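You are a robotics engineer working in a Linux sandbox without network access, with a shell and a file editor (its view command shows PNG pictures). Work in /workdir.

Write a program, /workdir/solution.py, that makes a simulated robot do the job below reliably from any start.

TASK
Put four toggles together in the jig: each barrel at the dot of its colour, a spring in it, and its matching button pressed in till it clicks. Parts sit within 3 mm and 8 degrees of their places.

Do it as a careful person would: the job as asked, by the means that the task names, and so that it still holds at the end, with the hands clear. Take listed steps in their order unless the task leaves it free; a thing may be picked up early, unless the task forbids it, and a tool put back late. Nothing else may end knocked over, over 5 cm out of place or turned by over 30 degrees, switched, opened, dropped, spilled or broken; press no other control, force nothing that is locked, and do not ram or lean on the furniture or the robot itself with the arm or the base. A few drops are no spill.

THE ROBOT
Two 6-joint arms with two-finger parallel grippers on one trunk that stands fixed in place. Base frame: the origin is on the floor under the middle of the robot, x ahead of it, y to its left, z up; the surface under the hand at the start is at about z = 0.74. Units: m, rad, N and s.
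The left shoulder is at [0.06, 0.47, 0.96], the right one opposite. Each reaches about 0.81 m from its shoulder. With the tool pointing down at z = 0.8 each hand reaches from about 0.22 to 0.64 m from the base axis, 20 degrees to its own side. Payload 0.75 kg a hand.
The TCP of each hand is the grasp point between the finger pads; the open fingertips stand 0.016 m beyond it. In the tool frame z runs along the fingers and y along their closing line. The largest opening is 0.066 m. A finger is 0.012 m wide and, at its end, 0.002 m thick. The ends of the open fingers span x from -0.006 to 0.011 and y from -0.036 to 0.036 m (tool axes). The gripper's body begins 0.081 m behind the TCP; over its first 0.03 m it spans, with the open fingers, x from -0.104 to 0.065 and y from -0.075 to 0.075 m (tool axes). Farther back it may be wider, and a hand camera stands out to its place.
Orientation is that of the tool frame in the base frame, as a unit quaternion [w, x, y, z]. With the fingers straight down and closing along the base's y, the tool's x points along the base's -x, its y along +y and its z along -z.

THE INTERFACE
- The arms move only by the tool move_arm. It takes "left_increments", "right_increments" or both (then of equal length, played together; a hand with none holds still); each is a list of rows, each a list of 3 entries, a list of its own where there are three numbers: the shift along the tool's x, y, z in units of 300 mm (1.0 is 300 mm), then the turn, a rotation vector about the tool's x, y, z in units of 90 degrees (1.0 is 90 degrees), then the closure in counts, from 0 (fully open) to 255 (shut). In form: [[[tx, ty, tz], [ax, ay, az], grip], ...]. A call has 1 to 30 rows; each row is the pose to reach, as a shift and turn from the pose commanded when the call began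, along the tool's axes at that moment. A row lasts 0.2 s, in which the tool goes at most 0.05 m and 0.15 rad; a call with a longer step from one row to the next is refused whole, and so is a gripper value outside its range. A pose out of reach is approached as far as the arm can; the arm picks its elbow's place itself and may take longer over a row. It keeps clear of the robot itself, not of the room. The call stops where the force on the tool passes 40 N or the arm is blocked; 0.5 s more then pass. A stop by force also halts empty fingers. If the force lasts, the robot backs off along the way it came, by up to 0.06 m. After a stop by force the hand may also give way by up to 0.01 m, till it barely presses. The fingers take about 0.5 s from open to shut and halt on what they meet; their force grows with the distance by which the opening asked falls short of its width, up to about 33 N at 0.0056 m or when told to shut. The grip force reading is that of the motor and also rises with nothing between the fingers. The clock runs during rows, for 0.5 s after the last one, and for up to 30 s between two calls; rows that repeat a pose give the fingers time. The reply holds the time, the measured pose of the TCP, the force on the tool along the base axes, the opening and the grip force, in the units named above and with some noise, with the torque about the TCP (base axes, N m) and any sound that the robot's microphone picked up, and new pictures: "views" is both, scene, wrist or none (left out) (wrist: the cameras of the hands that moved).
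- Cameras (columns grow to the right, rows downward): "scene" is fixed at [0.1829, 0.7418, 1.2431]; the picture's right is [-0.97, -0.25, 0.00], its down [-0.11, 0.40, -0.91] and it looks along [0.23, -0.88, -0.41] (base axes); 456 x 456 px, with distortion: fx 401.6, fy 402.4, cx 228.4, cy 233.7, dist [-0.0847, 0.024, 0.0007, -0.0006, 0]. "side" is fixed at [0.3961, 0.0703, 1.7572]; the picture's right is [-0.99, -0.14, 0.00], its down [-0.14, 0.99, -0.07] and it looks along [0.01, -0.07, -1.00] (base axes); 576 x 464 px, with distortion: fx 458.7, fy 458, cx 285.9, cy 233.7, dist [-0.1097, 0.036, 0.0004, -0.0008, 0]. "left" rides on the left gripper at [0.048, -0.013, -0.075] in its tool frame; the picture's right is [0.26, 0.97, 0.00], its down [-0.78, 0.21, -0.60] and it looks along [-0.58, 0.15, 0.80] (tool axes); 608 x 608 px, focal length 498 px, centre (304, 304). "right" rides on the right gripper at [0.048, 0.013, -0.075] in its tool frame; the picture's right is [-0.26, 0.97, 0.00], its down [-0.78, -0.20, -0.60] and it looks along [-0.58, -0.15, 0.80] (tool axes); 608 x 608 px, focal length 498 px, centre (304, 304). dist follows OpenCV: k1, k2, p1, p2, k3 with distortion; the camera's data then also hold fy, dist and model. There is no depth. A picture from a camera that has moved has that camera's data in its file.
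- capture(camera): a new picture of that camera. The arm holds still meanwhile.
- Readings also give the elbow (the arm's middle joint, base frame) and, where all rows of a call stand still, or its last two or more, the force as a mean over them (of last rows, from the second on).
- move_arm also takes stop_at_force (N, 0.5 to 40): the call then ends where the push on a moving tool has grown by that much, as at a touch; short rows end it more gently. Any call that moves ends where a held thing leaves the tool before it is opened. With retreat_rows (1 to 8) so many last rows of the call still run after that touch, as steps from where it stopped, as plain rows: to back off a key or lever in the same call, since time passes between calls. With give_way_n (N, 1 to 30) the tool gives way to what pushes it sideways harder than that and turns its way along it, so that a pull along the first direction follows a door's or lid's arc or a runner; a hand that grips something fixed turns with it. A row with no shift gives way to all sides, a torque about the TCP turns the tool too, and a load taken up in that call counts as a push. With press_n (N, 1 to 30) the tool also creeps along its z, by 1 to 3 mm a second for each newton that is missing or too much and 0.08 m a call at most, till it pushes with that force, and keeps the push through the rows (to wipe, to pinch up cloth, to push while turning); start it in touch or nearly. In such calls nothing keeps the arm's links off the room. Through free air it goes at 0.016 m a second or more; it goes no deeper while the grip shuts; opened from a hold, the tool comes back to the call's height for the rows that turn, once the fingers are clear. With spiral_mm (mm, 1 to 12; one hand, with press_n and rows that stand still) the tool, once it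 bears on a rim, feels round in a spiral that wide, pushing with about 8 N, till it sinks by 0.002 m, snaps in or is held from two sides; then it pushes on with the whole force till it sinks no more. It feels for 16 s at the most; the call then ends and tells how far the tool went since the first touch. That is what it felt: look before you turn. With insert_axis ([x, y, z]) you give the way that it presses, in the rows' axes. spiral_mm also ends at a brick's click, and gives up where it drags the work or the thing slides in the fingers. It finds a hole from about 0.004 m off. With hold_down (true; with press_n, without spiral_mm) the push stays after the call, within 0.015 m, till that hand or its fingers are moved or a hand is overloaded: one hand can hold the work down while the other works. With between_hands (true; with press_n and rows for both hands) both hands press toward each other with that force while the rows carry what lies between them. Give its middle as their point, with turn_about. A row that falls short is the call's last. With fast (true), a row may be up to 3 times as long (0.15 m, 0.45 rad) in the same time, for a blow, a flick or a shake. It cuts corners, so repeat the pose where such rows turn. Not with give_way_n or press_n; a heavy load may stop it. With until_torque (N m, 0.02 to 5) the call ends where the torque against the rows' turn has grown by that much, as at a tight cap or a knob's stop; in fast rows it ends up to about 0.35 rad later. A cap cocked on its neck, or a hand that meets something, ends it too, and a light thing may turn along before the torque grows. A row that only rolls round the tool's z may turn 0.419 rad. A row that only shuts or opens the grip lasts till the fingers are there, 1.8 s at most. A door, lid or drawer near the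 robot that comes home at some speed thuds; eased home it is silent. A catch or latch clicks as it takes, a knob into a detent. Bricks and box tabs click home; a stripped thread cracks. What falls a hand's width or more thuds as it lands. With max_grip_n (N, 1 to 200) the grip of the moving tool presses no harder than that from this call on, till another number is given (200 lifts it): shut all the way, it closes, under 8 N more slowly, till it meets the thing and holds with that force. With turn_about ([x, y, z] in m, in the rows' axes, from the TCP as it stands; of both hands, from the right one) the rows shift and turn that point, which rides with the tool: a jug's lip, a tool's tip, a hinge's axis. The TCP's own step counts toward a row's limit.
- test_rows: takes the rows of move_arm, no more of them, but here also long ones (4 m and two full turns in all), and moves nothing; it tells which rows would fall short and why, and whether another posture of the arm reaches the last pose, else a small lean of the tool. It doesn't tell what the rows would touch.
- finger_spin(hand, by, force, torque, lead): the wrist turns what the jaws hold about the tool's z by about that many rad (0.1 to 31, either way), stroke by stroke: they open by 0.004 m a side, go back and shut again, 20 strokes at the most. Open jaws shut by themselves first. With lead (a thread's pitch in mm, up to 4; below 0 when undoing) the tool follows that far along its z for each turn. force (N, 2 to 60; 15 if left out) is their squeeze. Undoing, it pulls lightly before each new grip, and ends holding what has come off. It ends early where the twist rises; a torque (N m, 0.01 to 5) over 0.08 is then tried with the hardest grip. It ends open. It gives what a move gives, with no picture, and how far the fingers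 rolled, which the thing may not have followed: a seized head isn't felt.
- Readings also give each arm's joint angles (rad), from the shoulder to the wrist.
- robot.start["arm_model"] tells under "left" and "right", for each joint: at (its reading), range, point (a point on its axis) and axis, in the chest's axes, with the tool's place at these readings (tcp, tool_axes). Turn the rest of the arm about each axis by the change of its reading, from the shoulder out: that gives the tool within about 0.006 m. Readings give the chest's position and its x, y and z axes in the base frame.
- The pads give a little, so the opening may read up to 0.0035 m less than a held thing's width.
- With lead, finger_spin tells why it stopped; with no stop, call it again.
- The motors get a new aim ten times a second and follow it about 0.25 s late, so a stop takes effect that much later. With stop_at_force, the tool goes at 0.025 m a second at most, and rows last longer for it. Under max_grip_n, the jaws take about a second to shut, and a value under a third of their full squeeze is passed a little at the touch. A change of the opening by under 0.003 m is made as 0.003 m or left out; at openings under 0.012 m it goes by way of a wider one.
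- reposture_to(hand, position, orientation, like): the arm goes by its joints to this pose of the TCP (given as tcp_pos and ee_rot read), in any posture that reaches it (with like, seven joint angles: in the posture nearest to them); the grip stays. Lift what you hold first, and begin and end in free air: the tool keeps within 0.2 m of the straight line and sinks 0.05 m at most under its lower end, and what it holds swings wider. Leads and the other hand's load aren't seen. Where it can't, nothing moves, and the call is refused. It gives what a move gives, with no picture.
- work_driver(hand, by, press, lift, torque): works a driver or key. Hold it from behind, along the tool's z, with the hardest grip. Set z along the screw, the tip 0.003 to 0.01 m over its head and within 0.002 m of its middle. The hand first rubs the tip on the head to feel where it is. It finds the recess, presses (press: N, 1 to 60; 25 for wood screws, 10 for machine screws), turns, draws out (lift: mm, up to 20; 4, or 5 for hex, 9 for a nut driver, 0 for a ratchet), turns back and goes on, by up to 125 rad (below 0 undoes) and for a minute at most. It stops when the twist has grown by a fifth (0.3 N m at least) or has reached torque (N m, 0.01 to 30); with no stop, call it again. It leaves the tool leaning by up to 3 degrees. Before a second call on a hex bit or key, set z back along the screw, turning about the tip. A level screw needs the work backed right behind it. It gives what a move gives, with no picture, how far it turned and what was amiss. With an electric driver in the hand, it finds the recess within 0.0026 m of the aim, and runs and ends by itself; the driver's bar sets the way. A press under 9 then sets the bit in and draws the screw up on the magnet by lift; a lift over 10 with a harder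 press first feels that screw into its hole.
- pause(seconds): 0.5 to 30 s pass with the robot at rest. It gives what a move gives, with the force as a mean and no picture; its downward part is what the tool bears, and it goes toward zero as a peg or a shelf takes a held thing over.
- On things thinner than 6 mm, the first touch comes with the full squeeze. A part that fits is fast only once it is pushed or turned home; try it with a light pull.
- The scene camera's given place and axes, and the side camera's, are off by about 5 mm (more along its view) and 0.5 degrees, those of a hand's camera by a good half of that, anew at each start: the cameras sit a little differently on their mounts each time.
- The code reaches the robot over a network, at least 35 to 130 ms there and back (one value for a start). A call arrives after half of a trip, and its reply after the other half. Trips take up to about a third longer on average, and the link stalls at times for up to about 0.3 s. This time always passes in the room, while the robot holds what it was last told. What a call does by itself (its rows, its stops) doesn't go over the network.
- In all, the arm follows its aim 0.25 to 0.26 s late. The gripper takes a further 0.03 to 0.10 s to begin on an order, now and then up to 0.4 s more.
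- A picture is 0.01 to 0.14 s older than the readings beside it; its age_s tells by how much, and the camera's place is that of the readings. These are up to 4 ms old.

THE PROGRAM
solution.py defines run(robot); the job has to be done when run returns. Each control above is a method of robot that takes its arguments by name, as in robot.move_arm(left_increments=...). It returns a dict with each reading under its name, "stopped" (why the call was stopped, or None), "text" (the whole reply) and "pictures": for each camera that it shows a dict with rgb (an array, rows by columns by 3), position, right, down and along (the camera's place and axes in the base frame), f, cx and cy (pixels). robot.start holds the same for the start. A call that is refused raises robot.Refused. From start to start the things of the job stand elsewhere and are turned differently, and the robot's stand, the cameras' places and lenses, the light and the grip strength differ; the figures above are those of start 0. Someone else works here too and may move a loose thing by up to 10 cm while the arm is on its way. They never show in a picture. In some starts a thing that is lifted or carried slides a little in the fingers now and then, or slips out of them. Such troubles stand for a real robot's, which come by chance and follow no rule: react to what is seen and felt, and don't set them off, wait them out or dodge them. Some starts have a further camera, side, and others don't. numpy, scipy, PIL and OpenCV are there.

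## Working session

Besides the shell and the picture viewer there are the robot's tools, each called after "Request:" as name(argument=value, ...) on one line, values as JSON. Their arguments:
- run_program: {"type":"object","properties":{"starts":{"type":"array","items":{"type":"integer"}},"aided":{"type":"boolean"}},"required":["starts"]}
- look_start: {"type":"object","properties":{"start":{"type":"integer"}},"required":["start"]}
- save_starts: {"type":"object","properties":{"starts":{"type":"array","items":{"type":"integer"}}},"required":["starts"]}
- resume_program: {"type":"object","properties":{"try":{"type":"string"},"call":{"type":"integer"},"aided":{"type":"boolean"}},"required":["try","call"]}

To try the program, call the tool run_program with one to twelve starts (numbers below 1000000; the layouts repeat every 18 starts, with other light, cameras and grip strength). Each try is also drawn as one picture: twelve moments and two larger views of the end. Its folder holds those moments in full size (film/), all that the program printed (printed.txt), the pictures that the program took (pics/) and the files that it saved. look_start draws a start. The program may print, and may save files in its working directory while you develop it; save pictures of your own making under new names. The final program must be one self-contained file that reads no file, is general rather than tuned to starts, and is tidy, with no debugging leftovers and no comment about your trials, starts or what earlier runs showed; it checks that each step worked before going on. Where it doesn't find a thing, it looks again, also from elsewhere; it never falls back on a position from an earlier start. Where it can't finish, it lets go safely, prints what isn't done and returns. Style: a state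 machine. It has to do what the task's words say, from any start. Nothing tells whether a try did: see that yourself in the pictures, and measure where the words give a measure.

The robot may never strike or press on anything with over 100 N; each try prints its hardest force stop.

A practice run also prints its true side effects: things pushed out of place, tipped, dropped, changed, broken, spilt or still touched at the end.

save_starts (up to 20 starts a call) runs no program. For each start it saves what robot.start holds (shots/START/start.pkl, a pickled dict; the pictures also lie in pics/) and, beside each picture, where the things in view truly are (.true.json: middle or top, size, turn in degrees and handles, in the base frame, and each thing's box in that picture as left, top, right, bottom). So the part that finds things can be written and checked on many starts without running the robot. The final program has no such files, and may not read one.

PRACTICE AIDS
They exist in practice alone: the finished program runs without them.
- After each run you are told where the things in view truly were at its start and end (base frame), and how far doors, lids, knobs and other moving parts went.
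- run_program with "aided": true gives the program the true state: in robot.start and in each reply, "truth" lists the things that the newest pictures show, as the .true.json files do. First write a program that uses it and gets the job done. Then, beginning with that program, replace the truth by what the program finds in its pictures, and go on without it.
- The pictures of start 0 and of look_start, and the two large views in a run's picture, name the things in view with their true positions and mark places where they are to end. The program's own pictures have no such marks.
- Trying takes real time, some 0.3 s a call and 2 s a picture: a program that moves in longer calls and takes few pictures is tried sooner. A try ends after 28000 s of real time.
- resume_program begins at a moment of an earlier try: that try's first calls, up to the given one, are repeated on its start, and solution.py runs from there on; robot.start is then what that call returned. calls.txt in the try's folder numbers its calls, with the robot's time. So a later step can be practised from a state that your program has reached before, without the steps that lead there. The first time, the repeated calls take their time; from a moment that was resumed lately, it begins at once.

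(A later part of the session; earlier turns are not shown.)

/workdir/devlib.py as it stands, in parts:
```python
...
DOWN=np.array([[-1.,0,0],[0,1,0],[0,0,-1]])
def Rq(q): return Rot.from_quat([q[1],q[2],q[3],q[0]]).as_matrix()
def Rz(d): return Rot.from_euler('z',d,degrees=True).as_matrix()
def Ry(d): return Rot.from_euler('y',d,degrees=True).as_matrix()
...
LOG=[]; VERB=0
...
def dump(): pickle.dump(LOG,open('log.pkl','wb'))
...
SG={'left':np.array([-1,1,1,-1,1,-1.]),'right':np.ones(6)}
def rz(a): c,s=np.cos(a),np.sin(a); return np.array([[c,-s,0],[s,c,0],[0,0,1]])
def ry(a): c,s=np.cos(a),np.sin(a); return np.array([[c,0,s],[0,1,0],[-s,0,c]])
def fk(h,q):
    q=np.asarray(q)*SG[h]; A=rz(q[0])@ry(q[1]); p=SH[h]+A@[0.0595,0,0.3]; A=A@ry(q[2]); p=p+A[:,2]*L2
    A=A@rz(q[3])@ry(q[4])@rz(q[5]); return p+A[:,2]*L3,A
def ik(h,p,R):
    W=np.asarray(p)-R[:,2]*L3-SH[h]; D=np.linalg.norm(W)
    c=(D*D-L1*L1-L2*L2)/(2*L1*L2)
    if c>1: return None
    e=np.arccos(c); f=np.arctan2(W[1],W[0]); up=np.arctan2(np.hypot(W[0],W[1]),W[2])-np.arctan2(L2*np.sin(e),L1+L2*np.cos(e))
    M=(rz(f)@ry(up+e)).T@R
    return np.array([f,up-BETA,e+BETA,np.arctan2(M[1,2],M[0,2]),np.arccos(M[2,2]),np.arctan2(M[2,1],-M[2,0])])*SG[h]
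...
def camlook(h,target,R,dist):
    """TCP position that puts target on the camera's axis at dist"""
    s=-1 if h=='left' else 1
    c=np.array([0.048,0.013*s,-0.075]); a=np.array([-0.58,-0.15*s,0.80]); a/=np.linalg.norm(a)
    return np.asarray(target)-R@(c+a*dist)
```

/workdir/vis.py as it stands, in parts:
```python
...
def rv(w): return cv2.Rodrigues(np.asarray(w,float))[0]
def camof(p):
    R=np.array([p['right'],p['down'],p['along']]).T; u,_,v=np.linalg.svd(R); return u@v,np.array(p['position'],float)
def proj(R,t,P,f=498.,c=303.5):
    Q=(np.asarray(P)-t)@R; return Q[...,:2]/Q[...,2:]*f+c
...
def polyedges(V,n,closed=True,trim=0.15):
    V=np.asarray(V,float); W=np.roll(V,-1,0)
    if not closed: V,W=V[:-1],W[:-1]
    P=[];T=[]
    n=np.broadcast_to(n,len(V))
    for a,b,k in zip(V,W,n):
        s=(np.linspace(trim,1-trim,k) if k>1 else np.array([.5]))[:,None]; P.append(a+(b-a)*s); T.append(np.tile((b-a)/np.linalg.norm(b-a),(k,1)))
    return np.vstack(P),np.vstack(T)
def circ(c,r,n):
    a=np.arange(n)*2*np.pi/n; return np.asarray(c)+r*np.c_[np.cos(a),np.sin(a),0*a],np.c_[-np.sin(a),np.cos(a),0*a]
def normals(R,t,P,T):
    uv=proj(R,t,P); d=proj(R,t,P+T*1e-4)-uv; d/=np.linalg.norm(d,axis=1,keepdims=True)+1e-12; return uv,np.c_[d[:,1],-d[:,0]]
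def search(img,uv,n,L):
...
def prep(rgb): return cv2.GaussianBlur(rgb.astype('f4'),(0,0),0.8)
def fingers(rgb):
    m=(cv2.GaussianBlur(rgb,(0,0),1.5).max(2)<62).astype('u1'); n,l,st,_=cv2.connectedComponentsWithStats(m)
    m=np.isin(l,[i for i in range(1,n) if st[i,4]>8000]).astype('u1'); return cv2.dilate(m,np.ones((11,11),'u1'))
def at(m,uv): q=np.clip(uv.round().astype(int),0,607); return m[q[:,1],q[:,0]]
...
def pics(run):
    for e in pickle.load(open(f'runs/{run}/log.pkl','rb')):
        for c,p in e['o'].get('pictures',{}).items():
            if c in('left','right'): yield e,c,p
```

View /workdir/pics/a.png

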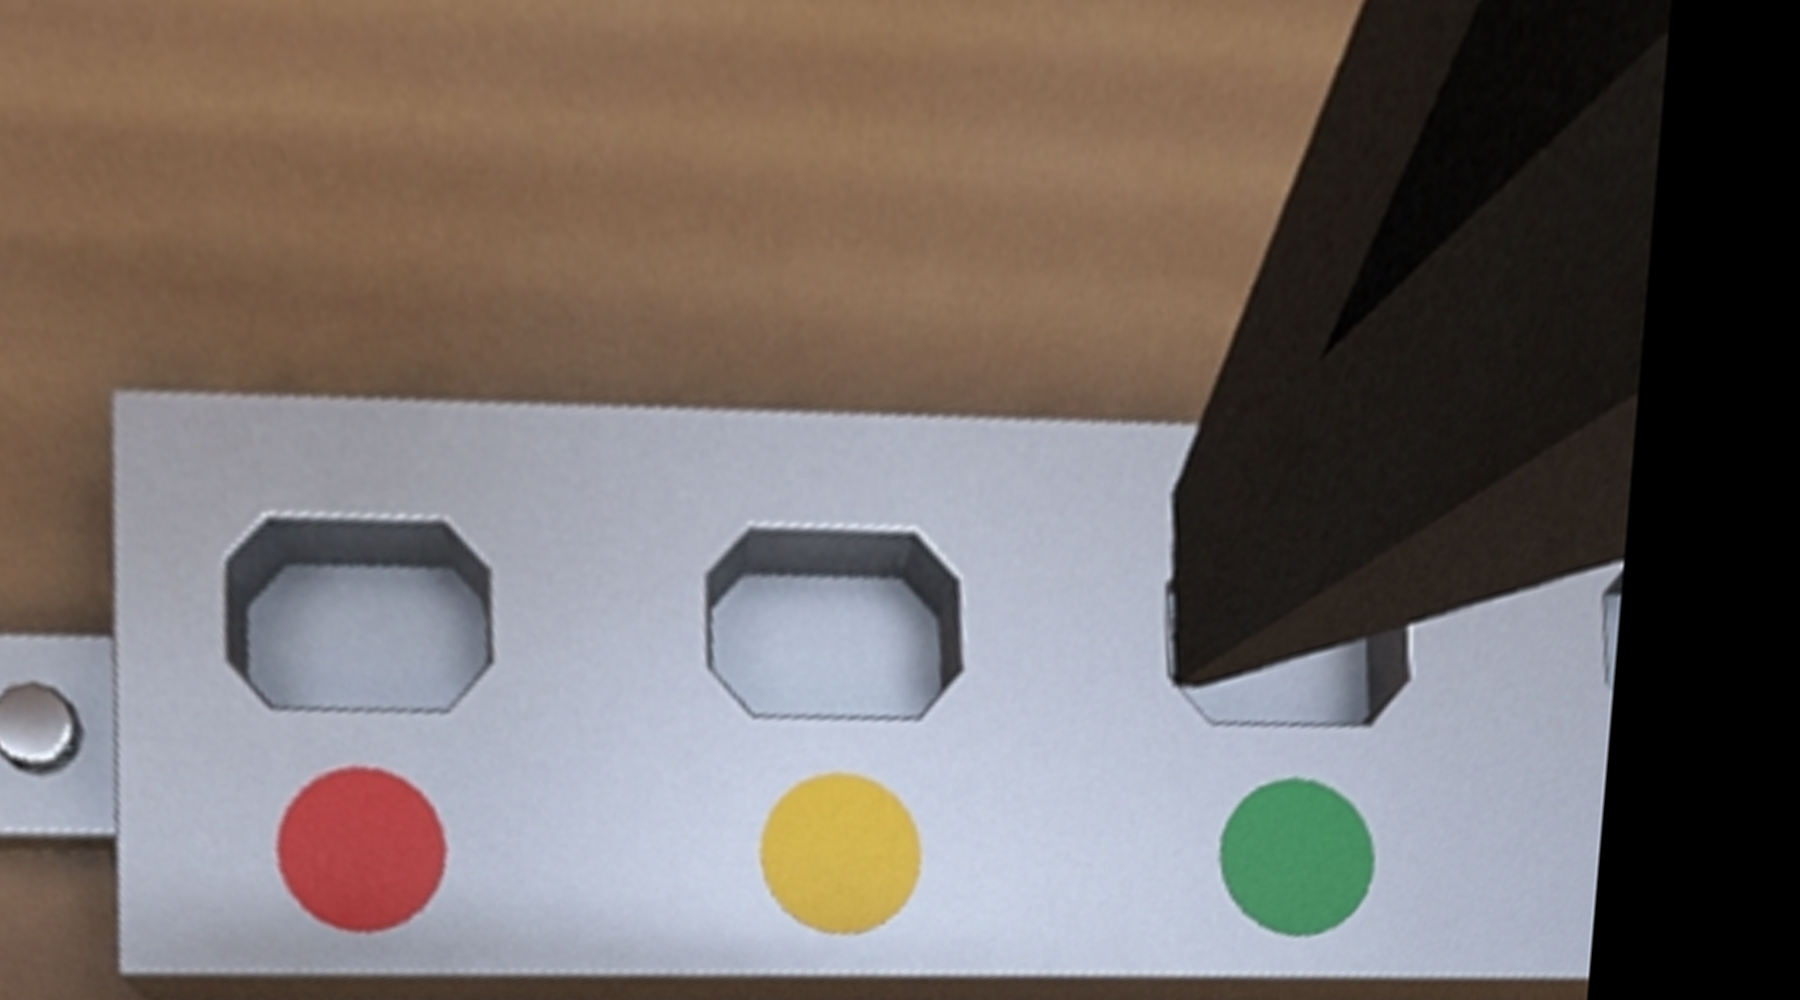

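```bash
cd /workdir; cat > jigfit.py <<'E'
from vis import *
import sys
PITCH=0.052
def jigmodel(s):
    a,b,c,r,d,xf,xn,hl,dz,c2=np.array(s)*1e-3
    P=[];T=[]
    for k in range(4):
        y=(1.5-k)*PITCH
        V=np.array([[b,a-c],[b-c2,a],[-b+c2,a],[-b,a-c],[-b,-a+c],[-b+c2,-a],[b-c2,-a],[b,-a+c]]); V=np.c_[V[:,0],V[:,1]+y,np.zeros(8)]
        p,t=polyedges(V,[2,4,2,6,2,4,2,6],trim=0.25);P.append(p);T.append(t)
        p,t=circ([-d,y,dz],r,24);P.append(p);T.append(t)
    p,t=polyedges([[xf,hl,0],[-xn,hl,0],[-xn,-hl,0],[xf,-hl,0]],[12,40,12,40],trim=0.04);P.append(p);T.append(t)
    return np.vstack(P),np.vstack(T)
S0=[14.2,10.6,4.8,9,26,24,40,104,0.2,4.8]
def blobs(rgb):
    h=cv2.cvtColor(cv2.GaussianBlur(rgb,(0,0),1),cv2.COLOR_RGB2HSV).astype(int); H,S,V=h[...,0],h[...,1],h[...,2]; out=[]
    for k,m in enumerate([((H<5)|(H>170))&(S>120),(H>19)&(H<35)&(S>120),(H>50)&(H<90)&(S>80),(H>100)&(H<125)&(S>110)]):
        n,l,st,ce=cv2.connectedComponentsWithStats((m&(V>90)).astype('u1'))
        out+=[(k,ce[i],st[i,4]) for i in range(1,n) if st[i,4]>100]
    return out
def fitjig(p,J,s):
    R0,t0=camof(p); img=prep(p['rgb']); fm=fingers(p['rgb']); t0=t0-J
    D=np.array([[-s[4]*1e-3,(1.5-k)*PITCH,0] for k in range(4)]); uv=proj(R0,t0,D); B=blobs(p['rgb']); best=[]
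    for k,c,a in B:
        sh=c-uv[k]
        if np.linalg.norm(sh)>90: continue
        m=[(kk,cc) for kk,cc,aa in B if np.linalg.norm(cc-uv[kk]-sh)<25 and not at(fm,cc[None])[0]]
        if len(set(x[0] for x in m))==len(m)>len(best): best=m
    if len(best)<2: return None
    def pose(x): return rv(x[:3])@R0,t0+x[3:]
    x=least_squares(lambda x:np.r_[np.concatenate([proj(*pose(x),D[k])-c for k,c in best])/2,x[:3]/0.05,x[3:]/0.007],np.zeros(6)).x
    P,T=jigmodel(s)
    for L in (10,10,7,5,3,3):
        uv,n=normals(*pose(x),P,T); d,g=search(img,uv,n,L); ok=(g>8)&(at(fm,uv)==0); q=(uv+n*d[:,None])[ok]; n=n[ok]
        r=least_squares(lambda x:np.r_[((proj(*pose(x),P[ok])-q)*n).sum(1),x[:3]/0.1,x[3:]/0.02],x,loss='cauchy',f_scale=L/6); x=r.x
    return pose(x),ok,q,n,np.median(np.abs(r.fun))
if __name__=='__main__':
    JJ={'004_start0':[0.539,-0.012,0.76],'004_start3':[0.448,0.04,0.76],'004_start7':[0.535,-0.147,0.76]}
    s=np.array(S0,float)
    for it in range(3):
        F=[]
        for run,J in JJ.items():
            for e,c,p in pics(run):
                f=fitjig(p,np.array(J),s)
                if f and f[4]<0.8 and f[1].sum()>130: F.append((run,e,c,p,f))
        n=len(F)
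        # eliminate per-view poses, solve for shape
        for sub in range(2):
            A=[];b=[]
            P,_=jigmodel(s); dP=[(jigmodel(s+np.eye(10)[i]*0.01)[0]) for i in range(10)]
            for run,e,c,p,((R,t),ok,q,nn,_) in F:
                res=lambda R,t,P:((proj(R,t,P[ok])-q)*nn).sum(1)
                r=res(R,t,P); w=1/np.sqrt(1+(r/0.5)**2)
                Js=np.array([(res(R,t,d)-r)/0.01 for d in dP]).T*w[:,None]
                Jp=np.array([(res(rv(np.eye(6)[i,:3]*1e-5)@R,t+np.eye(6)[i,3:]*1e-5,P)-r)/1e-5 for i in range(6)]).T*w[:,None]
                Q,_=np.linalg.qr(Jp); A.append(Js-Q@(Q.T@Js)); b.append(r*w-Q@(Q.T@(r*w)))
            s=s-np.linalg.lstsq(np.vstack(A),np.concatenate(b),rcond=None)[0]
        print(n,s.round(2),np.median([f[4][4] for f in F]))
    pickle.dump([(run,c,e['cp'],e['cR'],{k:v for k,v in e['o'].items() if k not in('pictures','truth')},camof(p),f[0]) for run,e,c,p,f in F],open('jigposes.pkl','wb'))
E
python3 jigfit.py
```

```text
130 [ 14.11  10.37   4.77   8.93  26.    23.98  39.56 103.81   0.68   5.17] 0.2352173927914962
130 [ 14.08  10.33   4.74   8.92  26.01  23.96  39.46 103.79   0.81   5.18] 0.15762909062726
130 [ 14.07  10.33   4.73   8.93  26.01  23.96  39.42 103.78   0.84   5.18] 0.15424297198783685
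```

```bash
cd /workdir; cat > t6.py <<'E'
from vis import *
from devlib import *
D=pickle.load(open('jigposes.pkl','rb'))
JJ={'004_start0':[0.539,-0.012,0.76],'004_start3':[0.448,0.04,0.76],'004_start7':[0.535,-0.147,0.76]}
def mount(h):
    s=-1 if h=='left' else 1
    return np.array([0.048,0.013*s,-0.075])
rows={}
for run,h,cp,cR,o,(Rr,tr),(Rt,tt) in D:
    p=np.array(o[h+'_tcp_pos']);R=Rq(o[h+'_ee_rot'])
    rows.setdefault((run,h),[]).append((p,R,Rr,tr,Rt,tt,ik(h,cp,cR)))
for (run,h),r in rows.items():
    M=Rot.from_matrix([R.T@Rr for p,R,Rr,*_ in r]).mean().as_matrix(); c=np.mean([R.T@(tr-p) for p,R,Rr,tr,*_ in r],0)
    print(run,h,len(r),c,M.T.ravel())
    for k,(p,R,Rr,tr,Rt,tt,qc) in enumerate(r):
        R=Rr@M.T; Rtt=Rt@M.T; pt=tt+JJ[run]-Rtt@c; q=ik(h,p,R); qt=ik(h,pt,Rtt)
        if run=='004_start3' and k<12: print(q.round(2),'dp',((pt-p)*1e3).round(1),'w',np.degrees(Rot.from_matrix(Rtt@R.T).as_rotvec()).round(1),'wt',np.degrees(Rot.from_matrix(R.T@Rtt).as_rotvec()).round(1),'dq',np.degrees(qt-q).round(1))
E
python3 t6.py
```

```text
004_start0 left 22 [ 0.0483 -0.0133 -0.0744] [ 0.2568  0.9665  0.0002 -0.7751  0.2061 -0.5973 -0.5774  0.1532  0.802 ]
004_start0 right 22 [ 0.0479  0.0124 -0.0746] [-0.2552  0.9669  0.0001 -0.7758 -0.2047 -0.5968 -0.577  -0.1524  0.8024]
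004_start3 left 22 [ 0.0488 -0.0126 -0.0744] [ 0.2563  0.9666 -0.0011 -0.7757  0.205  -0.597  -0.5768  0.1538  0.8023]
[0.92 0.73 1.28 0.   1.15 0.84] dp [ 9.7 -3.2  6.5] w [-1.1  0.9 -0.4] wt [1.2 0.8 0.4] dq [-1.2  0.9 -3.   1.5  1.8 -2.1]
[ 0.97  0.61  1.31 -0.05  1.19  0.8 ] dp [ 9.3 -2.7  6.5] w [-1.1  0.9 -0.5] wt [1.3 0.7 0.5] dq [-1.2  0.8 -2.7  1.6  1.5 -2.4]
[ 1.08  0.64  1.41 -0.3   0.99  1.27] dp [ 8.8 -2.3  5.9] w [-0.6  1.1 -0.3] wt [0.7 1.2 0.1] dq [-1.3  0.5 -2.3  2.   1.2 -2.9]
[ 1.09  0.68  1.41 -0.38  0.92  1.27] dp [ 8.5 -2.3  5.6] w [-0.6  1.1 -0.3] wt [0.7 1.1 0. ] dq [-1.2  0.4 -2.2  2.2  1.  -3.1]
[ 1.12  0.9   1.   -0.41  1.24  1.59] dp [ 8.4 -2.3  5.3] w [-0.7  1.5 -0.5] wt [0.3 1.6 0.4] dq [-1.2  0.8 -3.   2.   1.3 -3. ]
[ 1.26  1.03  0.72 -0.42  1.41  1.63] dp [ 8.3 -2.1  6.1] w [-0.5  1.7 -0.7] wt [0.3 1.8 0.7] dq [-1.3  1.  -3.7  2.   1.6 -3.1]
[ 1.28  0.97  0.81 -0.44  1.38  1.59] dp [ 8.3 -2.   6.1] w [-0.5  1.8 -0.7] wt [0.4 1.8 0.6] dq [-1.3  0.6 -2.9  2.   1.2 -3.1]
[ 1.32  0.84  1.03 -0.45  1.37  1.79] dp [ 8.4 -1.9  6.3] w [-0.4  1.9 -0.5] wt [-0.   1.9  0.6] dq [-1.4  0.2 -2.3  2.   0.9 -3.1]
[ 1.    1.02  0.67 -0.16  1.42  1.35] dp [ 9.5 -2.6  5.8] w [-0.7  1.  -0.6] wt [0.4 1.2 0.6] dq [-1.1  2.9 -7.   1.3  3.7 -2.4]
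[ 0.93  1.02  0.61 -0.03  1.55  1.54] dp [10.  -1.7  6.2] w [-1.3  0.9 -0.9] wt [0.6 1.5 1. ] dq [-1.2  3.  -7.   1.5  3.5 -2.2]
[0.89 0.89 0.82 0.13 1.46 1.59] dp [10.9 -1.2  6.8] w [-1.4  0.7 -0.7] wt [0.5 1.4 0.9] dq [-1.3  1.8 -4.6  1.4  2.5 -1.8]
[0.73 0.85 1.12 0.4  1.17 1.54] dp [12.1 -0.2  6.9] w [-1.7 -0.4 -0.3] wt [1.1 1.1 0.8] dq [-1.2  0.6 -2.4  1.   1.  -1.6]
004_start3 right 20 [ 0.0487  0.0123 -0.0748] [-0.2555  0.9668 -0.0011 -0.7755 -0.2056 -0.597  -0.5774 -0.1516  0.8023]
[1.02 0.77 0.8  0.09 1.7  0.63] dp [ 9.3 -9.2  9.7] w [ 0.2  5.  -3.7] wt [-2.6  4.6  3.3] dq [-3.   1.8 -4.5  4.5  5.2  1.5]
[ 1.13  0.7   1.   -0.06  1.38  0.53] dp [  9.2 -10.1   6.1] w [-0.   5.4 -4.8] wt [-2.7  4.5  5. ] dq [-3.1  0.8 -2.8  4.8  4.4  1.2]
[ 1.1   0.72  1.07 -0.08  1.22  0.56] dp [  9.7 -10.2   4.8] w [ 0.3  5.4 -5.2] wt [-2.3  4.4  5.6] dq [-3.   0.8 -2.7  4.9  4.3  1.1]
[ 1.06  0.85  0.83 -0.01  1.45  0.45] dp [ 8.7 -9.4  7.3] w [ 0.1  5.3 -4.6] wt [-3.1  4.3  4.6] dq [-2.9  1.4 -3.9  4.6  5.1  1.5]
[ 1.03  0.64  1.38 -0.09  1.03  0.59] dp [ 9.4 -9.7  5. ] w [ 0.5  5.2 -6.1] wt [-2.   4.5  6.4] dq [-3.2  0.6 -2.4  5.1  4.3  0.7]
[ 1.09  0.71  1.21 -0.14  1.11  0.91] dp [10.  -9.6  4.2] w [ 0.3  5.2 -5.9] wt [-0.5  4.9  6.1] dq [-3.   0.8 -2.8  5.   4.3  0.9]
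[ 1.15  0.72  1.27 -0.32  1.01  1.16] dp [ 11.5 -12.    1.6] w [ 0.4  4.8 -6.5] wt [1.  4.7 6.5] dq [-3.1  0.5 -2.2  5.2  3.6  0.5]
[ 1.21  0.57  1.44 -0.31  1.    1.13] dp [ 11.7 -11.8   2.1] w [ 0.1  4.8 -6.6] wt [0.8 4.8 6.6] dq [-3.2  0.3 -1.8  5.3  3.5  0.4]
[ 1.28  0.67  1.45 -0.62  0.76  1.31] dp [ 18.2 -16.6  -1.1] w [ 0.6  4.2 -7.2] wt [1.9 3.7 7.3] dq [-3.2 -0.2 -0.7  5.5  2.1  0.2]
[ 1.28  0.69  1.47 -0.74  0.76  1.48] dp [ 19.1 -17.7  -1.1] w [ 0.9  3.8 -7.3] wt [2.5 3.4 7.2] dq [-3.3 -0.3 -0.7  5.4  1.8  0.1]
[ 1.12  0.47  1.92 -0.82  0.38  1.24] dp [ 21.5 -17.6   0.6] w [ 0.7  3.6 -8.2] wt [2.1 2.6 8.3] dq [-3.6 -0.1 -1.3  8.4  2.2 -2.9]
[ 0.96  0.47  1.77 -0.1   0.48  0.2 ] dp [ 13.8 -12.6   1.3] w [ 0.9  5.5 -6.7] wt [-1.5  2.9  8. ] dq [-3.4  0.4 -1.9  6.9  4.  -1.2]
004_start7 left 22 [ 0.0481 -0.0123 -0.0744] [ 0.2556  0.9668 -0.0008 -0.7757  0.2045 -0.5971 -0.5771  0.1532  0.8022]
004_start7 right 22 [ 0.0484  0.0132 -0.0747] [-0.2563  0.9666 -0.0004 -0.7753 -0.2058 -0.5971 -0.5773 -0.1527  0.8021]
```

```bash
cd /workdir; cat > t7.py <<'E'
from vis import *
from devlib import *
import sys
D=pickle.load(open('jigposes.pkl','rb'))
JJ={'004_start0':[0.539,-0.012,0.76],'004_start3':[0.448,0.04,0.76],'004_start7':[0.535,-0.147,0.76]}
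rows={}
for run,h,cp,cR,o,(Rr,tr),(Rt,tt) in D:
    p=np.array(o[h+'_tcp_pos']);R=Rq(o[h+'_ee_rot'])
    rows.setdefault(run,{}).setdefault(h,[]).append((p,R,Rr,tr,Rt,tt,ik(h,cp,cR)))
def grav(h,q):
    q=q*SG[h]; A=ry(q[1]); e=A@[0.0595,0,0.3]; A=A@ry(q[2]); w=e+A[:,2]*0.3; B=A@rz(q[3]); C=B@ry(q[4]); c=w+C[:,2]*0.1
    m=[(0.8,e*0.6),(0.7,(e+w)/2),(1.0,c)]
    g=np.array([0,0,-1.])
    T=lambda ax,o,ms:sum(mm*ax@np.cross(x-o,g) for mm,x in ms)
    return np.array([0,T(np.array([0,1.,0]),0*e,m),T(np.array([0,1.,0]),e,m[1:]),T(A[:,2],w,m[2:]),T(B[:,1],w,m[2:]),0])*SG[h]
for mode in ('off','grav','grav+back'):
  print(mode)
  for run,hh in rows.items():
    data={}
    for h,r in hh.items():
        M=Rot.from_matrix([R.T@Rr for p,R,Rr,*_ in r]).mean().as_matrix(); c=np.mean([R.T@(tr-p) for p,R,Rr,tr,*_ in r],0)
        data[h]=(M,c,[(q:=ik(h,p,Rr@M.T),grav(h,q),np.tanh((qc-q)/0.002),Rt,tt) for p,R,Rr,tr,Rt,tt,qc in r])
    def res(x,raw=False):
        out=[];J=JJ[run]+x[:3];pr=[x[:3]/0.05,[x[3]/0.05]]
        for i,(h,(M,c,r)) in enumerate(data.items()):
            y=x[4+24*i:28+24*i]
            pr+=[y[:6]/0.05,y[6:9]/0.003,y[9:12]/0.005,y[12:18]/(0.3 if mode!='off' else 1e-6),y[18:24]/(0.02 if 'back' in mode else 1e-6)]
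            for q,g,sg,Rt,tt in r:
                p,R=fk(h,q+y[:6]+y[12:18]*g+y[18:24]*sg); Rc=R@rv(y[9:12])@M; tc=p+R@(c+y[6:9])
                # error of the jig as seen from the camera
                a=Rc.T@(J-tc); b=Rt.T@(-tt*(1+x[3]))
                out.append(np.r_[Rt@(a-b)*1e3,np.degrees(Rot.from_matrix(Rt@Rc.T).as_rotvec())])
        out=np.array(out)
        return out if raw else np.r_[(out/[.5,.5,.5,.2,.2,.2]).ravel(),np.concatenate(pr)]
    x=least_squares(res,np.zeros(52),x_scale=0.01,loss='soft_l1',max_nfev=25).x
    o=res(x,True); print(run,'J',JJ[run]+x[:3],'scale',x[3].round(4),'rms',np.sqrt((o**2).mean(0)).round(2))
    for i in range(2):
        y=x[4+24*i:28+24*i]; print('   off',np.degrees(y[:6]).round(1),'mnt',(y[6:9]*1e3).round(1),np.degrees(y[9:12]).round(1),'g',y[13:17].round(3),'b',np.degrees(y[18:]).round(2))
E
python3 t7.py
```

```text
off
004_start0 J [ 0.5452 -0.0102  0.7548] scale -0.0005 rms [0.25 0.24 0.26 0.1  0.19 0.07]
   off [-0.9  0.2 -0.1  2.3 -1.7 -1.8] mnt [-3.7  3.   1.2] [0.4 0.6 0. ] g [-0.  0.  0.  0.] b [ 0.  0.  0. -0. -0.  0.]
   off [ 0.3  0.2  0.  -0.3 -2.5  1.9] mnt [-5.3 -0.3  3.9] [-0.3  0.3  0. ] g [0. 0. 0. 0.] b [ 0.  0. -0. -0. -0.  0.]
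004_start3 J [0.4385 0.0386 0.7569] scale -0.0016 rms [0.46 0.35 0.21 0.14 0.22 0.09]
   off [-0.2  0.  -0.1  1.3 -0.4 -1. ] mnt [-1.5 -1.3 -3.1] [0.  0.2 0. ] g [ 0.  0.  0. -0.] b [0. 0. 0. 0. 0. 0.]
   off [-2.1  0.  -0.4  4.3  2.7  2.1] mnt [ 1.4 -0.9 -1.2] [-0.4  0.3  0. ] g [ 0. -0.  0. -0.] b [ 0.  0.  0. -0. -0. -0.]
004_start7 J [ 0.5341 -0.1628  0.7565] scale -0.0007 rms [0.32 0.37 0.25 0.12 0.11 0.07]
   off [ 0.3  0.1  0.5  0.7 -1.5  0.9] mnt [ 0.3 -4.4 -2.1] [-0.3 -0.   0. ] g [ 0.  0. -0. -0.] b [ 0.  0. -0.  0.  0. -0.]
   off [-1.5  0.2 -0.3  2.9  2.6 -2.4] mnt [-1.1 -4.  -1.6] [-0.1  0.2 -0. ] g [-0. -0.  0.  0.] b [ 0. -0.  0.  0.  0. -0.]
grav
004_start0 J [ 0.5451 -0.0103  0.7537] scale -0.0009 rms [0.25 0.25 0.27 0.1  0.17 0.07]
   off [-0.9  0.4 -0.4  2.3 -1.7 -1.8] mnt [-3.7  2.9  1.6] [0.4 0.5 0. ] g [-0.003  0.013  0.03  -0.001] b [ 0.  0.  0. -0. -0.  0.]
   off [ 0.3  0.1  0.  -0.3 -2.5  1.9] mnt [-5.3 -0.4  4.8] [-0.2  0.3  0. ] g [0.001 0.004 0.023 0.038] b [ 0.  0.  0. -0. -0.  0.]
004_start3 J [0.4383 0.0389 0.755 ] scale -0.001 rms [0.41 0.3  0.28 0.15 0.17 0.1 ]
   off [-0.2 -0.1 -0.1  1.2 -0.5 -1. ] mnt [-1.4 -1.2 -1.4] [0.  0.1 0. ] g [0.    0.006 0.101 0.04 ] b [ 0.  0.  0.  0.  0. -0.]
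   off [-2.1 -0.1  0.   4.2  2.7  2.2] mnt [ 1.3 -0.5  0.1] [-0.5  0.3  0. ] g [ 0.002 -0.017  0.126 -0.002] b [ 0. -0.  0. -0. -0. -0.]
004_start7 J [ 0.5342 -0.1613  0.7534] scale -0.0003 rms [0.26 0.34 0.21 0.12 0.09 0.07]
   off [ 0.2  0.1  0.6  0.7 -1.5  0.9] mnt [ 1.5 -4.1 -0.6] [-0.2 -0.1  0. ] g [ 0.     0.008  0.015 -0.087] b [ 0. -0. -0.  0. -0.  0.]
   off [-1.4  0.9 -0.7  2.9  2.5 -2.3] mnt [-1.1 -3.6 -0.2] [-0.1  0.2 -0. ] g [-0.007  0.004  0.098  0.044] b [ 0.  0. -0.  0.  0. -0.]
grav+back
004_start0 J [ 0.5451 -0.0103  0.7536] scale -0.0004 rms [0.23 0.25 0.28 0.1  0.16 0.07]
   off [-0.9  0.4 -0.3  2.3 -1.7 -1.8] mnt [-3.7  2.8  1.6] [0.4 0.5 0. ] g [-0.004  0.011  0.031 -0.003] b [ 0.    0.01  0.02 -0.02  0.01 -0.  ]
   off [ 0.3  0.1 -0.  -0.3 -2.6  1.9] mnt [-5.3 -0.3  4.8] [-0.2  0.3  0. ] g [0.    0.007 0.025 0.032] b [ 0.    0.01  0.   -0.   -0.03  0.01]
004_start3 J [0.4385 0.0391 0.7552] scale -0.0013 rms [0.42 0.28 0.27 0.14 0.16 0.09]
   off [-0.2 -0.1 -0.   0.7 -0.5 -1.1] mnt [-1.5 -1.2 -1.2] [0.  0.1 0. ] g [0.001 0.004 0.095 0.043] b [ 0.01  0.02  0.01  0.5   0.   -0.01]
   off [-2.1  0.1 -0.2  4.2  2.7  2.1] mnt [ 1.3 -0.4 -0.2] [-0.5  0.3  0. ] g [ 0.    -0.008  0.133 -0.018] b [-0.01 -0.   -0.   -0.07 -0.01 -0.02]
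004_start7 J [ 0.5341 -0.1614  0.7534] scale 0.0006 rms [0.25 0.31 0.22 0.11 0.09 0.07]
   off [ 0.2 -0.   0.5  0.7 -1.5  0.9] mnt [ 1.6 -4.  -0.5] [-0.2 -0.1  0. ] g [ 0.001  0.013  0.013 -0.079] b [ 0.01 -0.02 -0.02  0.01 -0.02  0.02]
   off [-1.4  0.8 -0.5  2.8  2.6 -2.3] mnt [-1.1 -3.5 -0.2] [-0.1  0.1 -0. ] g [-0.006 -0.002  0.118  0.038] b [ 0.02  0.01  0.02  0.07  0.04 -0.03]
```

```bash
cd /workdir
cat > t8.py <<'E'
from vis import *
from devlib import *
exec(open('t7.py').read().split("def grav")[1].split("for mode")[0].join(["def grav",""]))
for run in ('004_start0','004_start3','004_start7'):
    L=pickle.load(open(f'runs/{run}/log.pkl','rb'))
    for h in ('left','right'):
        E=[e for e in L if e['h']==h]
        if run=='004_start3' and h=='right': E=E[:10]
        qc=np.array([ik(h,e['cp'],e['cR']) for e in E]); q=np.array([ik(h,np.array(e['o'][h+'_tcp_pos']),Rq(e['o'][h+'_ee_rot'])) for e in E])
        g=np.array([grav(h,x) for x in q]); d=np.diff(qc,axis=0); e=(q-qc)[1:]*1e3; g=g[1:]
        out=[]
        for j in range(6):
            m=np.abs(d[:,j])>0.03; s=np.sign(d[m,j]); 
            A=np.c_[np.ones(m.sum()),-s] if j!=1 else np.c_[g[m,j],-s*g[m,j]]
            c=np.linalg.lstsq(A,e[m,j],rcond=None)[0]; out.append('%.1f %.1f (%.1f)'%(*c,np.std(A@c-e[m,j])))
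        P=[(camof(e['o']['pictures'][h]),np.array(e['o'][h+'_tcp_pos']),Rq(e['o'][h+'_ee_rot'])) for e in E if 'pictures' in e['o'] and e['o']['pictures']]
        c0=np.array([0.048,-0.013 if h=='left' else 0.013,-0.075])
        r=np.array([t-p-R@c0 for (Rc,t),p,R in P])*1e3; rt=np.array([R.T@(t-p)-c0 for (Rc,t),p,R in P])*1e3
        print(run,h,' | '.join(out),'g1',g[:,1].mean().round(2),'\n    base',r.mean(0).round(2),r.std(0).round(2),'tool',rt.mean(0).round(2),rt.std(0).round(2))
E
python3 t8.py
```

```text
004_start0 left 0.2 2.1 (2.4) | 11.3 15.7 (3.7) | -6.9 5.5 (9.0) | 1.7 3.4 (4.9) | 6.7 1.9 (4.7) | -2.1 4.7 (5.5) g1 0.91 
    base [-0.25 -0.21 -0.65] [0.15 0.15 0.14] tool [ 0.35 -0.28  0.57] [0.17 0.17 0.12]
004_start0 right -0.3 1.1 (2.0) | 12.0 14.3 (6.0) | -6.3 7.0 (11.5) | -3.3 3.9 (4.6) | 5.7 3.3 (7.0) | 1.0 5.2 (4.1) g1 0.87 
    base [ 0.44 -0.45 -0.33] [0.22 0.14 0.17] tool [-0.06 -0.6   0.39] [0.16 0.16 0.2 ]
004_start3 left -1.2 1.2 (2.4) | 16.8 16.4 (4.8) | -5.7 3.2 (8.6) | -12.3 1.2 (5.0) | 6.1 1.1 (6.2) | 4.4 1.5 (4.6) g1 0.9 
    base [-0.78  0.54 -0.72] [0.21 0.17 0.17] tool [0.83 0.45 0.6 ] [0.29 0.37 0.2 ]
004_start3 right 1.7 2.6 (1.8) | 9.1 16.5 (3.0) | -0.5 7.4 (5.5) | -6.9 3.5 (2.0) | 1.3 2.9 (3.9) | -0.2 2.0 (2.4) g1 0.91 
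    base [-0.28 -0.98 -0.36] [0.19 0.22 0.13] tool [ 0.69 -0.78  0.28] [0.21 0.2  0.18]
004_start7 left 0.0 1.7 (1.8) | 8.7 15.3 (3.2) | -1.7 4.8 (5.7) | -1.1 1.9 (3.9) | 3.3 3.7 (4.1) | 2.7 3.1 (4.5) g1 0.98 
    base [ 0.57  0.5  -0.57] [0.15 0.15 0.16] tool [0.11 0.73 0.59] [0.16 0.19 0.17]
004_start7 right -0.8 1.3 (1.3) | 15.6 17.0 (3.1) | -5.0 7.6 (5.7) | -7.3 1.8 (3.0) | 4.5 3.9 (3.5) | 2.5 2.0 (4.1) g1 0.85 
    base [-0.41  0.25 -0.35] [0.19 0.17 0.18] tool [0.41 0.24 0.3 ] [0.26 0.15 0.2 ]
```

```bash
cd /workdir; cat >> devlib.py <<'E'
def jac(h,q):
    p,R=fk(h,q); J=np.zeros((6,6))
    for j in range(6):
        p2,R2=fk(h,q+np.eye(6)[j]*1e-6); J[:3,j]=(p2-p)/1e-6; J[3:,j]=Rot.from_matrix(R2@R.T).as_rotvec()/1e-6
    return J
E
cat > t9.py <<'E'
from vis import *
from devlib import *
for run in ('003_start0','004_start0','004_start3','004_start7'):
    L=pickle.load(open(f'runs/{run}/log.pkl','rb'))
    for h in ('left','right'):
        E=[e for e in L if e['h']==h]
        if len(E)<5: continue
        if run=='004_start3' and h=='right': E=E[:10]
        qc=np.array([ik(h,e['cp'],e['cR']) for e in E]); q=np.array([ik(h,np.array(e['o'][h+'_tcp_pos']),Rq(e['o'][h+'_ee_rot'])) for e in E])
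        tau=np.array([jac(h,x).T@np.r_[e['o'][h+'_ft_force'],e['o'][h+'_moment']] for x,e in zip(q,E)])
        out=[]
        for j in range(6):
            A=np.c_[q[:,j]-qc[:,j],np.ones(len(q))]; c=np.linalg.lstsq(A,tau[:,j],rcond=None)[0]; out.append('k%.0f b%.2f (%.2f/%.2f)'%(*c,np.std(A@c-tau[:,j]),tau[:,j].std()))
        print(run,h,' | '.join(out))
E
python3 t9.py
```

```text
003_start0 left k9 b0.03 (0.54/0.54) | k21 b0.01 (0.51/0.58) | k117 b0.38 (0.70/1.07) | k0 b0.01 (0.12/0.12) | k-85 b0.16 (0.76/0.81) | k-2 b-0.01 (0.03/0.03)
004_start0 left k13 b-0.08 (0.49/0.50) | k3 b0.43 (0.63/0.63) | k75 b0.66 (1.13/1.35) | k2 b-0.01 (0.09/0.09) | k-64 b0.55 (1.14/1.18) | k-1 b-0.00 (0.02/0.02)
004_start0 right k-11 b0.10 (0.34/0.34) | k11 b0.13 (0.50/0.52) | k41 b0.31 (1.21/1.32) | k-3 b0.01 (0.08/0.08) | k7 b0.00 (0.97/0.97) | k-2 b0.01 (0.02/0.03)
004_start3 left k21 b0.03 (0.41/0.42) | k-9 b0.39 (0.50/0.52) | k65 b0.16 (1.38/1.50) | k0 b0.05 (0.10/0.10) | k10 b-0.31 (1.23/1.24) | k1 b0.01 (0.02/0.02)
004_start3 right k31 b0.17 (0.32/0.33) | k-8 b0.07 (0.69/0.70) | k150 b0.19 (1.03/1.61) | k-2 b0.02 (0.11/0.11) | k-84 b-0.00 (1.15/1.21) | k-3 b0.01 (0.02/0.02)
004_start7 left k-0 b0.11 (0.42/0.42) | k0 b0.18 (0.70/0.70) | k143 b0.05 (1.09/1.51) | k-5 b-0.00 (0.08/0.08) | k-52 b0.10 (1.12/1.16) | k-0 b0.00 (0.03/0.03)
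004_start7 right k3 b-0.02 (0.33/0.33) | k-14 b0.48 (0.45/0.48) | k129 b0.62 (0.86/1.44) | k4 b0.02 (0.10/0.10) | k-148 b0.68 (0.78/1.06) | k-0 b0.01 (0.02/0.02)
```

```bash
cd /workdir; cat >> devlib.py <<'E'
CAL0={'left':(np.radians([-0.9,0.2,-0.1,2.3,-1.7,-1.8]),np.array([-3.7,3,1.2])*1e-3,np.radians([.4,.6,0])),
      'right':(np.radians([0.3,0.2,0,-0.3,-2.5,1.9]),np.array([-5.3,-.3,3.9])*1e-3,np.radians([-.3,.3,0]))}
class JArm:
    def __init__(s,robot,h,off):
        s.r=robot; s.h=h; s.last=robot.start; s.off=off; s.qc=s.q; s.g=0
    @property
    def q(s): return ik(s.h,np.array(s.last[s.h+'_tcp_pos']),Rq(s.last[s.h+'_ee_rot']))
    @property
    def pose(s): return fk(s.h,s.q+s.off)
    def play(s,qs,tag='',g=None,**kw):
        if g is not None: s.g=g
        p0,R0=fk(s.h,s.qc); rows=[]
        for q in qs:
            p,R=fk(s.h,q); rows.append([list(R0.T@(p-p0)/0.3),list(Rot.from_matrix(R0.T@R).as_rotvec()/(np.pi/2)),int(s.g)])
        o=s.r.move_arm(**{s.h+'_increments':rows},**kw); s.last=o; s.qc=np.array(qs[-1])
        extra=[l for l in o['text'].split('\n') if not l.startswith(('time','left_','right_','chest')) and 'allow' not in l]
        if extra or o['stopped']: print(tag,o['time'],extra,o['stopped'])
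        LOG.append(dict(tag=tag,h=s.h,qc=s.qc,q=s.q,o=o,g=s.g)); return o
    def to(s,q,speed=0.06,hold=1,**kw):
        n=int(max(1,np.ceil(np.abs(q-s.qc).max()/speed))); qs=[s.qc+(q-s.qc)*min(1,k/n) for k in range(1,n+1+hold)]
        while len(qs)>30: s.play(qs[:25]); qs=qs[25:]
        return s.play(qs,**kw)
    def go(s,p,R,fix=2,views=None,**kw):
        qt=ik(s.h,p,R)-s.off
        lag=np.array([0,-0.011,0.005,0,-0.004,0]); band=np.array([.002,.014,.007,.003,.003,.003])
        s.to(qt+lag+band*np.sign(qt-s.q),**kw)
        for k in range(fix):
            e=qt-s.q
            s.to(np.where(np.abs(e)>0.002,qt+lag+band*np.sign(e)*(1+0.15*k),s.q+lag),speed=0.01,**kw)
        if views: s.play([s.qc],views=views,tag=kw.get('tag',''))
    def see(s,tag=''):
        o=s.r.capture(camera=s.h); LOG.append(dict(tag=tag,h=s.h,qc=s.qc,q=s.q,o=o,g=s.g,last=s.last)); return o
E
cat devlib.py > solution.py; cat >> solution.py <<'E'
def run(robot):
    L=JArm(robot,'left',CAL0['left'][0]); R=JArm(robot,'right',CAL0['right'][0])
    R.go([0.35,-0.35,1.0],DOWN)
    for p0,R0 in (([0.46,0.10,0.80],DOWN),([0.47,-0.02,0.80],Ry(-40)@DOWN)):
        L.go(np.array(p0)+[0,0,0.05],R0,g=255)
        L.go(p0,R0)
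        for z in np.arange(0.77,0.70,-0.004):
            o=L.to(ik('left',[p0[0],p0[1],z],R0)-L.off,speed=0.01,hold=2,tag='press')
            print('%.3f'%z,L.pose[0],o['left_ft_force'],o['left_moment'],((L.q-L.qc)*1e3).round(0))
            if abs(o['left_ft_force'][2])>22 or o['stopped']: break
        L.go(np.array(p0)+[0,0,0.05],R0)
    # repeatability
    Rt=Ry(-42)@DOWN; qt=ik('left',[0.545,0.016,0.83],Rt)-L.off; qa=ik('left',[0.535,0.02,0.85],Rt)-L.off
    for sp in (0.03,0.01,0.004):
      for k in range(6):
        L.to(qa,speed=0.03); L.to(qt+np.array([0,0,0,0,0,0]),speed=sp,hold=2,tag='rep')
        print(sp,((L.q-qt)*1e3).round(1),((L.pose[0]-[0.545,0.016,0.83])*1e3).round(1))
    # look at the left hand from the right camera
    L.go([0.42,0.08,0.90],DOWN,g=0)
    for yaw,d in ((75,0.2),(20,0.17)):
        Rr=Rz(yaw)@Ry(-45)@DOWN
        if yaw==20: L.go([0.45,0.06,0.90],Rz(-20)@DOWN)
        p=camlook('right',L.pose[0],Rr,0.3); R.go(p,Rr)
        for g in (0,155):
            L.play([L.qc]*3,g=g,views='wrist',tag='self'); R.see('other')
    for g in (60,100,130,155,180,200,215,230):
        o=L.play([L.qc]*3,g=g,views='wrist',tag='open'); print(g,o['left_gripper_width'])
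    dump()
E
```

```text
(no output)
```

Request:
run_program(starts=[0], aided=true)

```text
start 0: the program ran to its end; ended at 190 s after 108 calls; force stops 0; side effects: none; picture: runs/005_start0/film.png
truly, at the start (base frame, m): red toggle barrel middle [0.504, 0.196, 0.757], turned -98.0 degrees; toggle spring middle [0.394, 0.058, 0.753], turned -102.0 degrees; yellow toggle barrel middle [0.399, 0.172, 0.757], turned -70.0 degrees; toggle spring middle [0.387, 0.023, 0.753], turned -102.0 degrees; green toggle barrel middle [0.318, 0.016, 0.757], turned -69.0 degrees; toggle spring middle [0.379, -0.012, 0.753], turned -102.0 degrees; blue toggle barrel middle [0.308, -0.032, 0.757], turned 36.0 degrees; toggle spring middle [0.371, -0.047, 0.753], turned -102.0 degrees; red toggle button middle [0.394, -0.189, 0.759], turned -116.0 degrees; yellow toggle button middle [0.458, -0.167, 0.759], turned -116.0 degrees; green toggle button middle [0.415, -0.146, 0.759], turned -116.0 degrees; blue toggle button middle [0.437, -0.21, 0.759], turned -116.0 degrees; spring holder middle [0.383, 0.005, 0.744], turned -102.0 degrees; button holder middle [0.426, -0.178, 0.745], turned -116.0 degrees; strap buckle middle [0.36, -0.282, 0.746], turned -82.0 degrees; oval cord lock middle [0.5, -0.282, 0.746], turned -160.0 degrees
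truly, at the end (base frame, m): red toggle barrel middle [0.504, 0.196, 0.757], turned -98.0 degrees; toggle spring middle [0.394, 0.058, 0.753], turned -102.0 degrees; yellow toggle barrel middle [0.399, 0.172, 0.757], turned -70.0 degrees; toggle spring middle [0.387, 0.023, 0.753], turned -102.0 degrees; green toggle barrel middle [0.318, 0.016, 0.757], turned -69.0 degrees; toggle spring middle [0.379, -0.012, 0.753], turned -102.0 degrees; blue toggle barrel middle [0.308, -0.032, 0.757], turned 36.0 degrees; toggle spring middle [0.371, -0.047, 0.753], turned -102.0 degrees; red toggle button middle [0.394, -0.189, 0.759], turned -116.0 degrees; yellow toggle button middle [0.458, -0.167, 0.759], turned -116.0 degrees; green toggle button middle [0.415, -0.146, 0.759], turned -116.0 degrees; blue toggle button middle [0.437, -0.21, 0.759], turned -116.0 degrees; spring holder middle [0.383, 0.005, 0.744], turned -102.0 degrees; button holder middle [0.426, -0.178, 0.745], turned -116.0 degrees; white cord reel middle [0.468, 0.37, 0.761], turned -90.0 degrees; orange cord reel middle [0.529, 0.37, 0.761], turned -90.0 degrees
, 0.13, -0.03] [ -1.  -9. -10.   4.  11.  -5.]
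0.742 [0.4622 0.098  0.7534] [-7.7, 7.7, 14.1] [0.02, 0.13, -0.04] [ -2. -17.  -7.   5.  16.  -6.]
0.738 [0.4623 0.098  0.7533] [-11.1, 11.5, 18.8] [0.06, 0.2, -0.07] [ -2. -25.  -7.   5.  23.  -6.]
0.734 [0.4624 0.098  0.7533] [-13.7, 13.3, 24.8] [0.11, 0.3, -0.09] [ -2. -32.  -6.   5.  30.  -6.]
0.770 [ 0.4704 -0.02    0.7724] [-3.7, 4.8, 2.1] [0.04, 0.06, 0.03] [-1. -2. -7. 11.  8. -9.]
0.766 [ 0.4702 -0.0199  0.7685] [-3.2, 4.6, 2.4] [0.05, 0.06, 0.09] [-1. -4. -2. 10.  5. -6.]
0.762 [ 0.47   -0.0194  0.7642] [-2.3, 4.8, 1.2] [0.07, 0.05, 0.06] [-1. -5.  1.  6.  4. -0.]
0.758 [ 0.4698 -0.0191  0.7591] [-3.7, 5.6, 2.1] [0.05, 0.04, 0.1] [-1. -4.  1.  7.  4. -3.]
0.754 [ 0.4706 -0.02    0.7558] [-2.0, 4.9, 2.1] [0.06, 0.05, 0.06] [-2.  0. -9. 11.  9. -9.]
0.750 [ 0.471  -0.0203  0.7545] [-5.2, 7.9, 5.4] [0.07, 0.04, 0.07] [-1. -6. -5.  7.  7. -8.]
0.746 [ 0.4715 -0.0211  0.7548] [-7.0, 10.1, 10.3] [0.12, 0.14, 0.07] [ -1. -12.  -6.   6.  12. -14.]
0.742 [ 0.4721 -0.0224  0.7544] [-9.3, 12.7, 13.0] [0.03, 0.12, -0.03] [  1. -16.  -9.   2.  15. -13.]
0.738 [ 0.4726 -0.0231  0.7544] [-12.1, 13.9, 17.6] [0.1, 0.19, -0.02] [  1. -22.  -8.   0.  18. -18.]
0.734 [ 0.4728 -0.0234  0.7544] [-11.2, 13.2, 19.7] [0.23, 0.21, 0.11] [  3. -28.  -7.  -2.  24. -20.]
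0.730 [ 0.4733 -0.0242  0.7545] [-15.1, 17.8, 23.4] [0.15, 0.21, 0.03] [  3. -36.  -4.  -5.  25. -22.]
0.03 [ 1.6 -6.1  2.2  8.8 10.5 -6.4] [-2.   0.6  1.9]
0.03 [ 0.7 -1.7 -5.   8.1  8.8 -9.3] [-0.8 -0.2  1.8]
0.03 [  1.2   2.2 -12.    9.5  11.4 -11.6] [-0.6 -0.9  1.6]
0.03 [ 2.2  1.7 -9.3  8.  11.2 -6.9] [-1.2 -0.9  1.1]
0.03 [ 1.7 -1.7 -4.6  6.8 11.7 -6.5] [-1.3  0.   1.6]
0.03 [ 0.8 -7.7 10.6  5.3  3.2 -0.5] [-2.   1.1  0.5]
0.01 [ 2.8 -1.1 -5.5  7.9  9.4 -9.5] [-1.7 -1.1  1.6]
0.01 [ 4.4 -1.8 -4.4  7.1 10.9 -5.9] [-2.5 -1.4  1.6]
0.01 [ 2.9 -2.8 -3.4  8.1  8.2 -6.8] [-1.9 -1.2  2. ]
0.01 [ 2.1 -0.9 -5.5  8.3  7.8 -7.6] [-1.4 -1.1  1.5]
0.01 [  3.    3.4 -12.    9.2   9.9  -8.7] [-1.4 -1.9  0.9]
0.01 [ 3.1 -4.2  4.1  4.1  6.3  0.3] [-2.4 -0.2  0.5]
0.004 [ 2.6 -1.8 -2.4  7.4  5.8 -7.3] [-1.8 -1.2  1.1]
0.004 [ 3.3 -4.   2.8  4.9  6.6 -2.6] [-2.4 -0.5  0.8]
0.004 [ 2.8 -2.5 -3.8  7.5  9.8 -7.3] [-1.8 -0.8  1.9]
0.004 [ 2.9  0.5 -6.6  7.4  9.8 -7. ] [-1.7 -1.1  1. ]
0.004 [ 3.9 -0.4 -4.   6.2 10.  -2.8] [-2.3 -1.1  0.7]
0.004 [ 2.9  2.  -7.6  8.   6.9 -8.2] [-1.6 -1.7  0.4]
60 0.0506
100 0.0406
130 0.0326
155 0.0256
180 0.0196
200 0.0146
215 0.0107
230 0.0068
```

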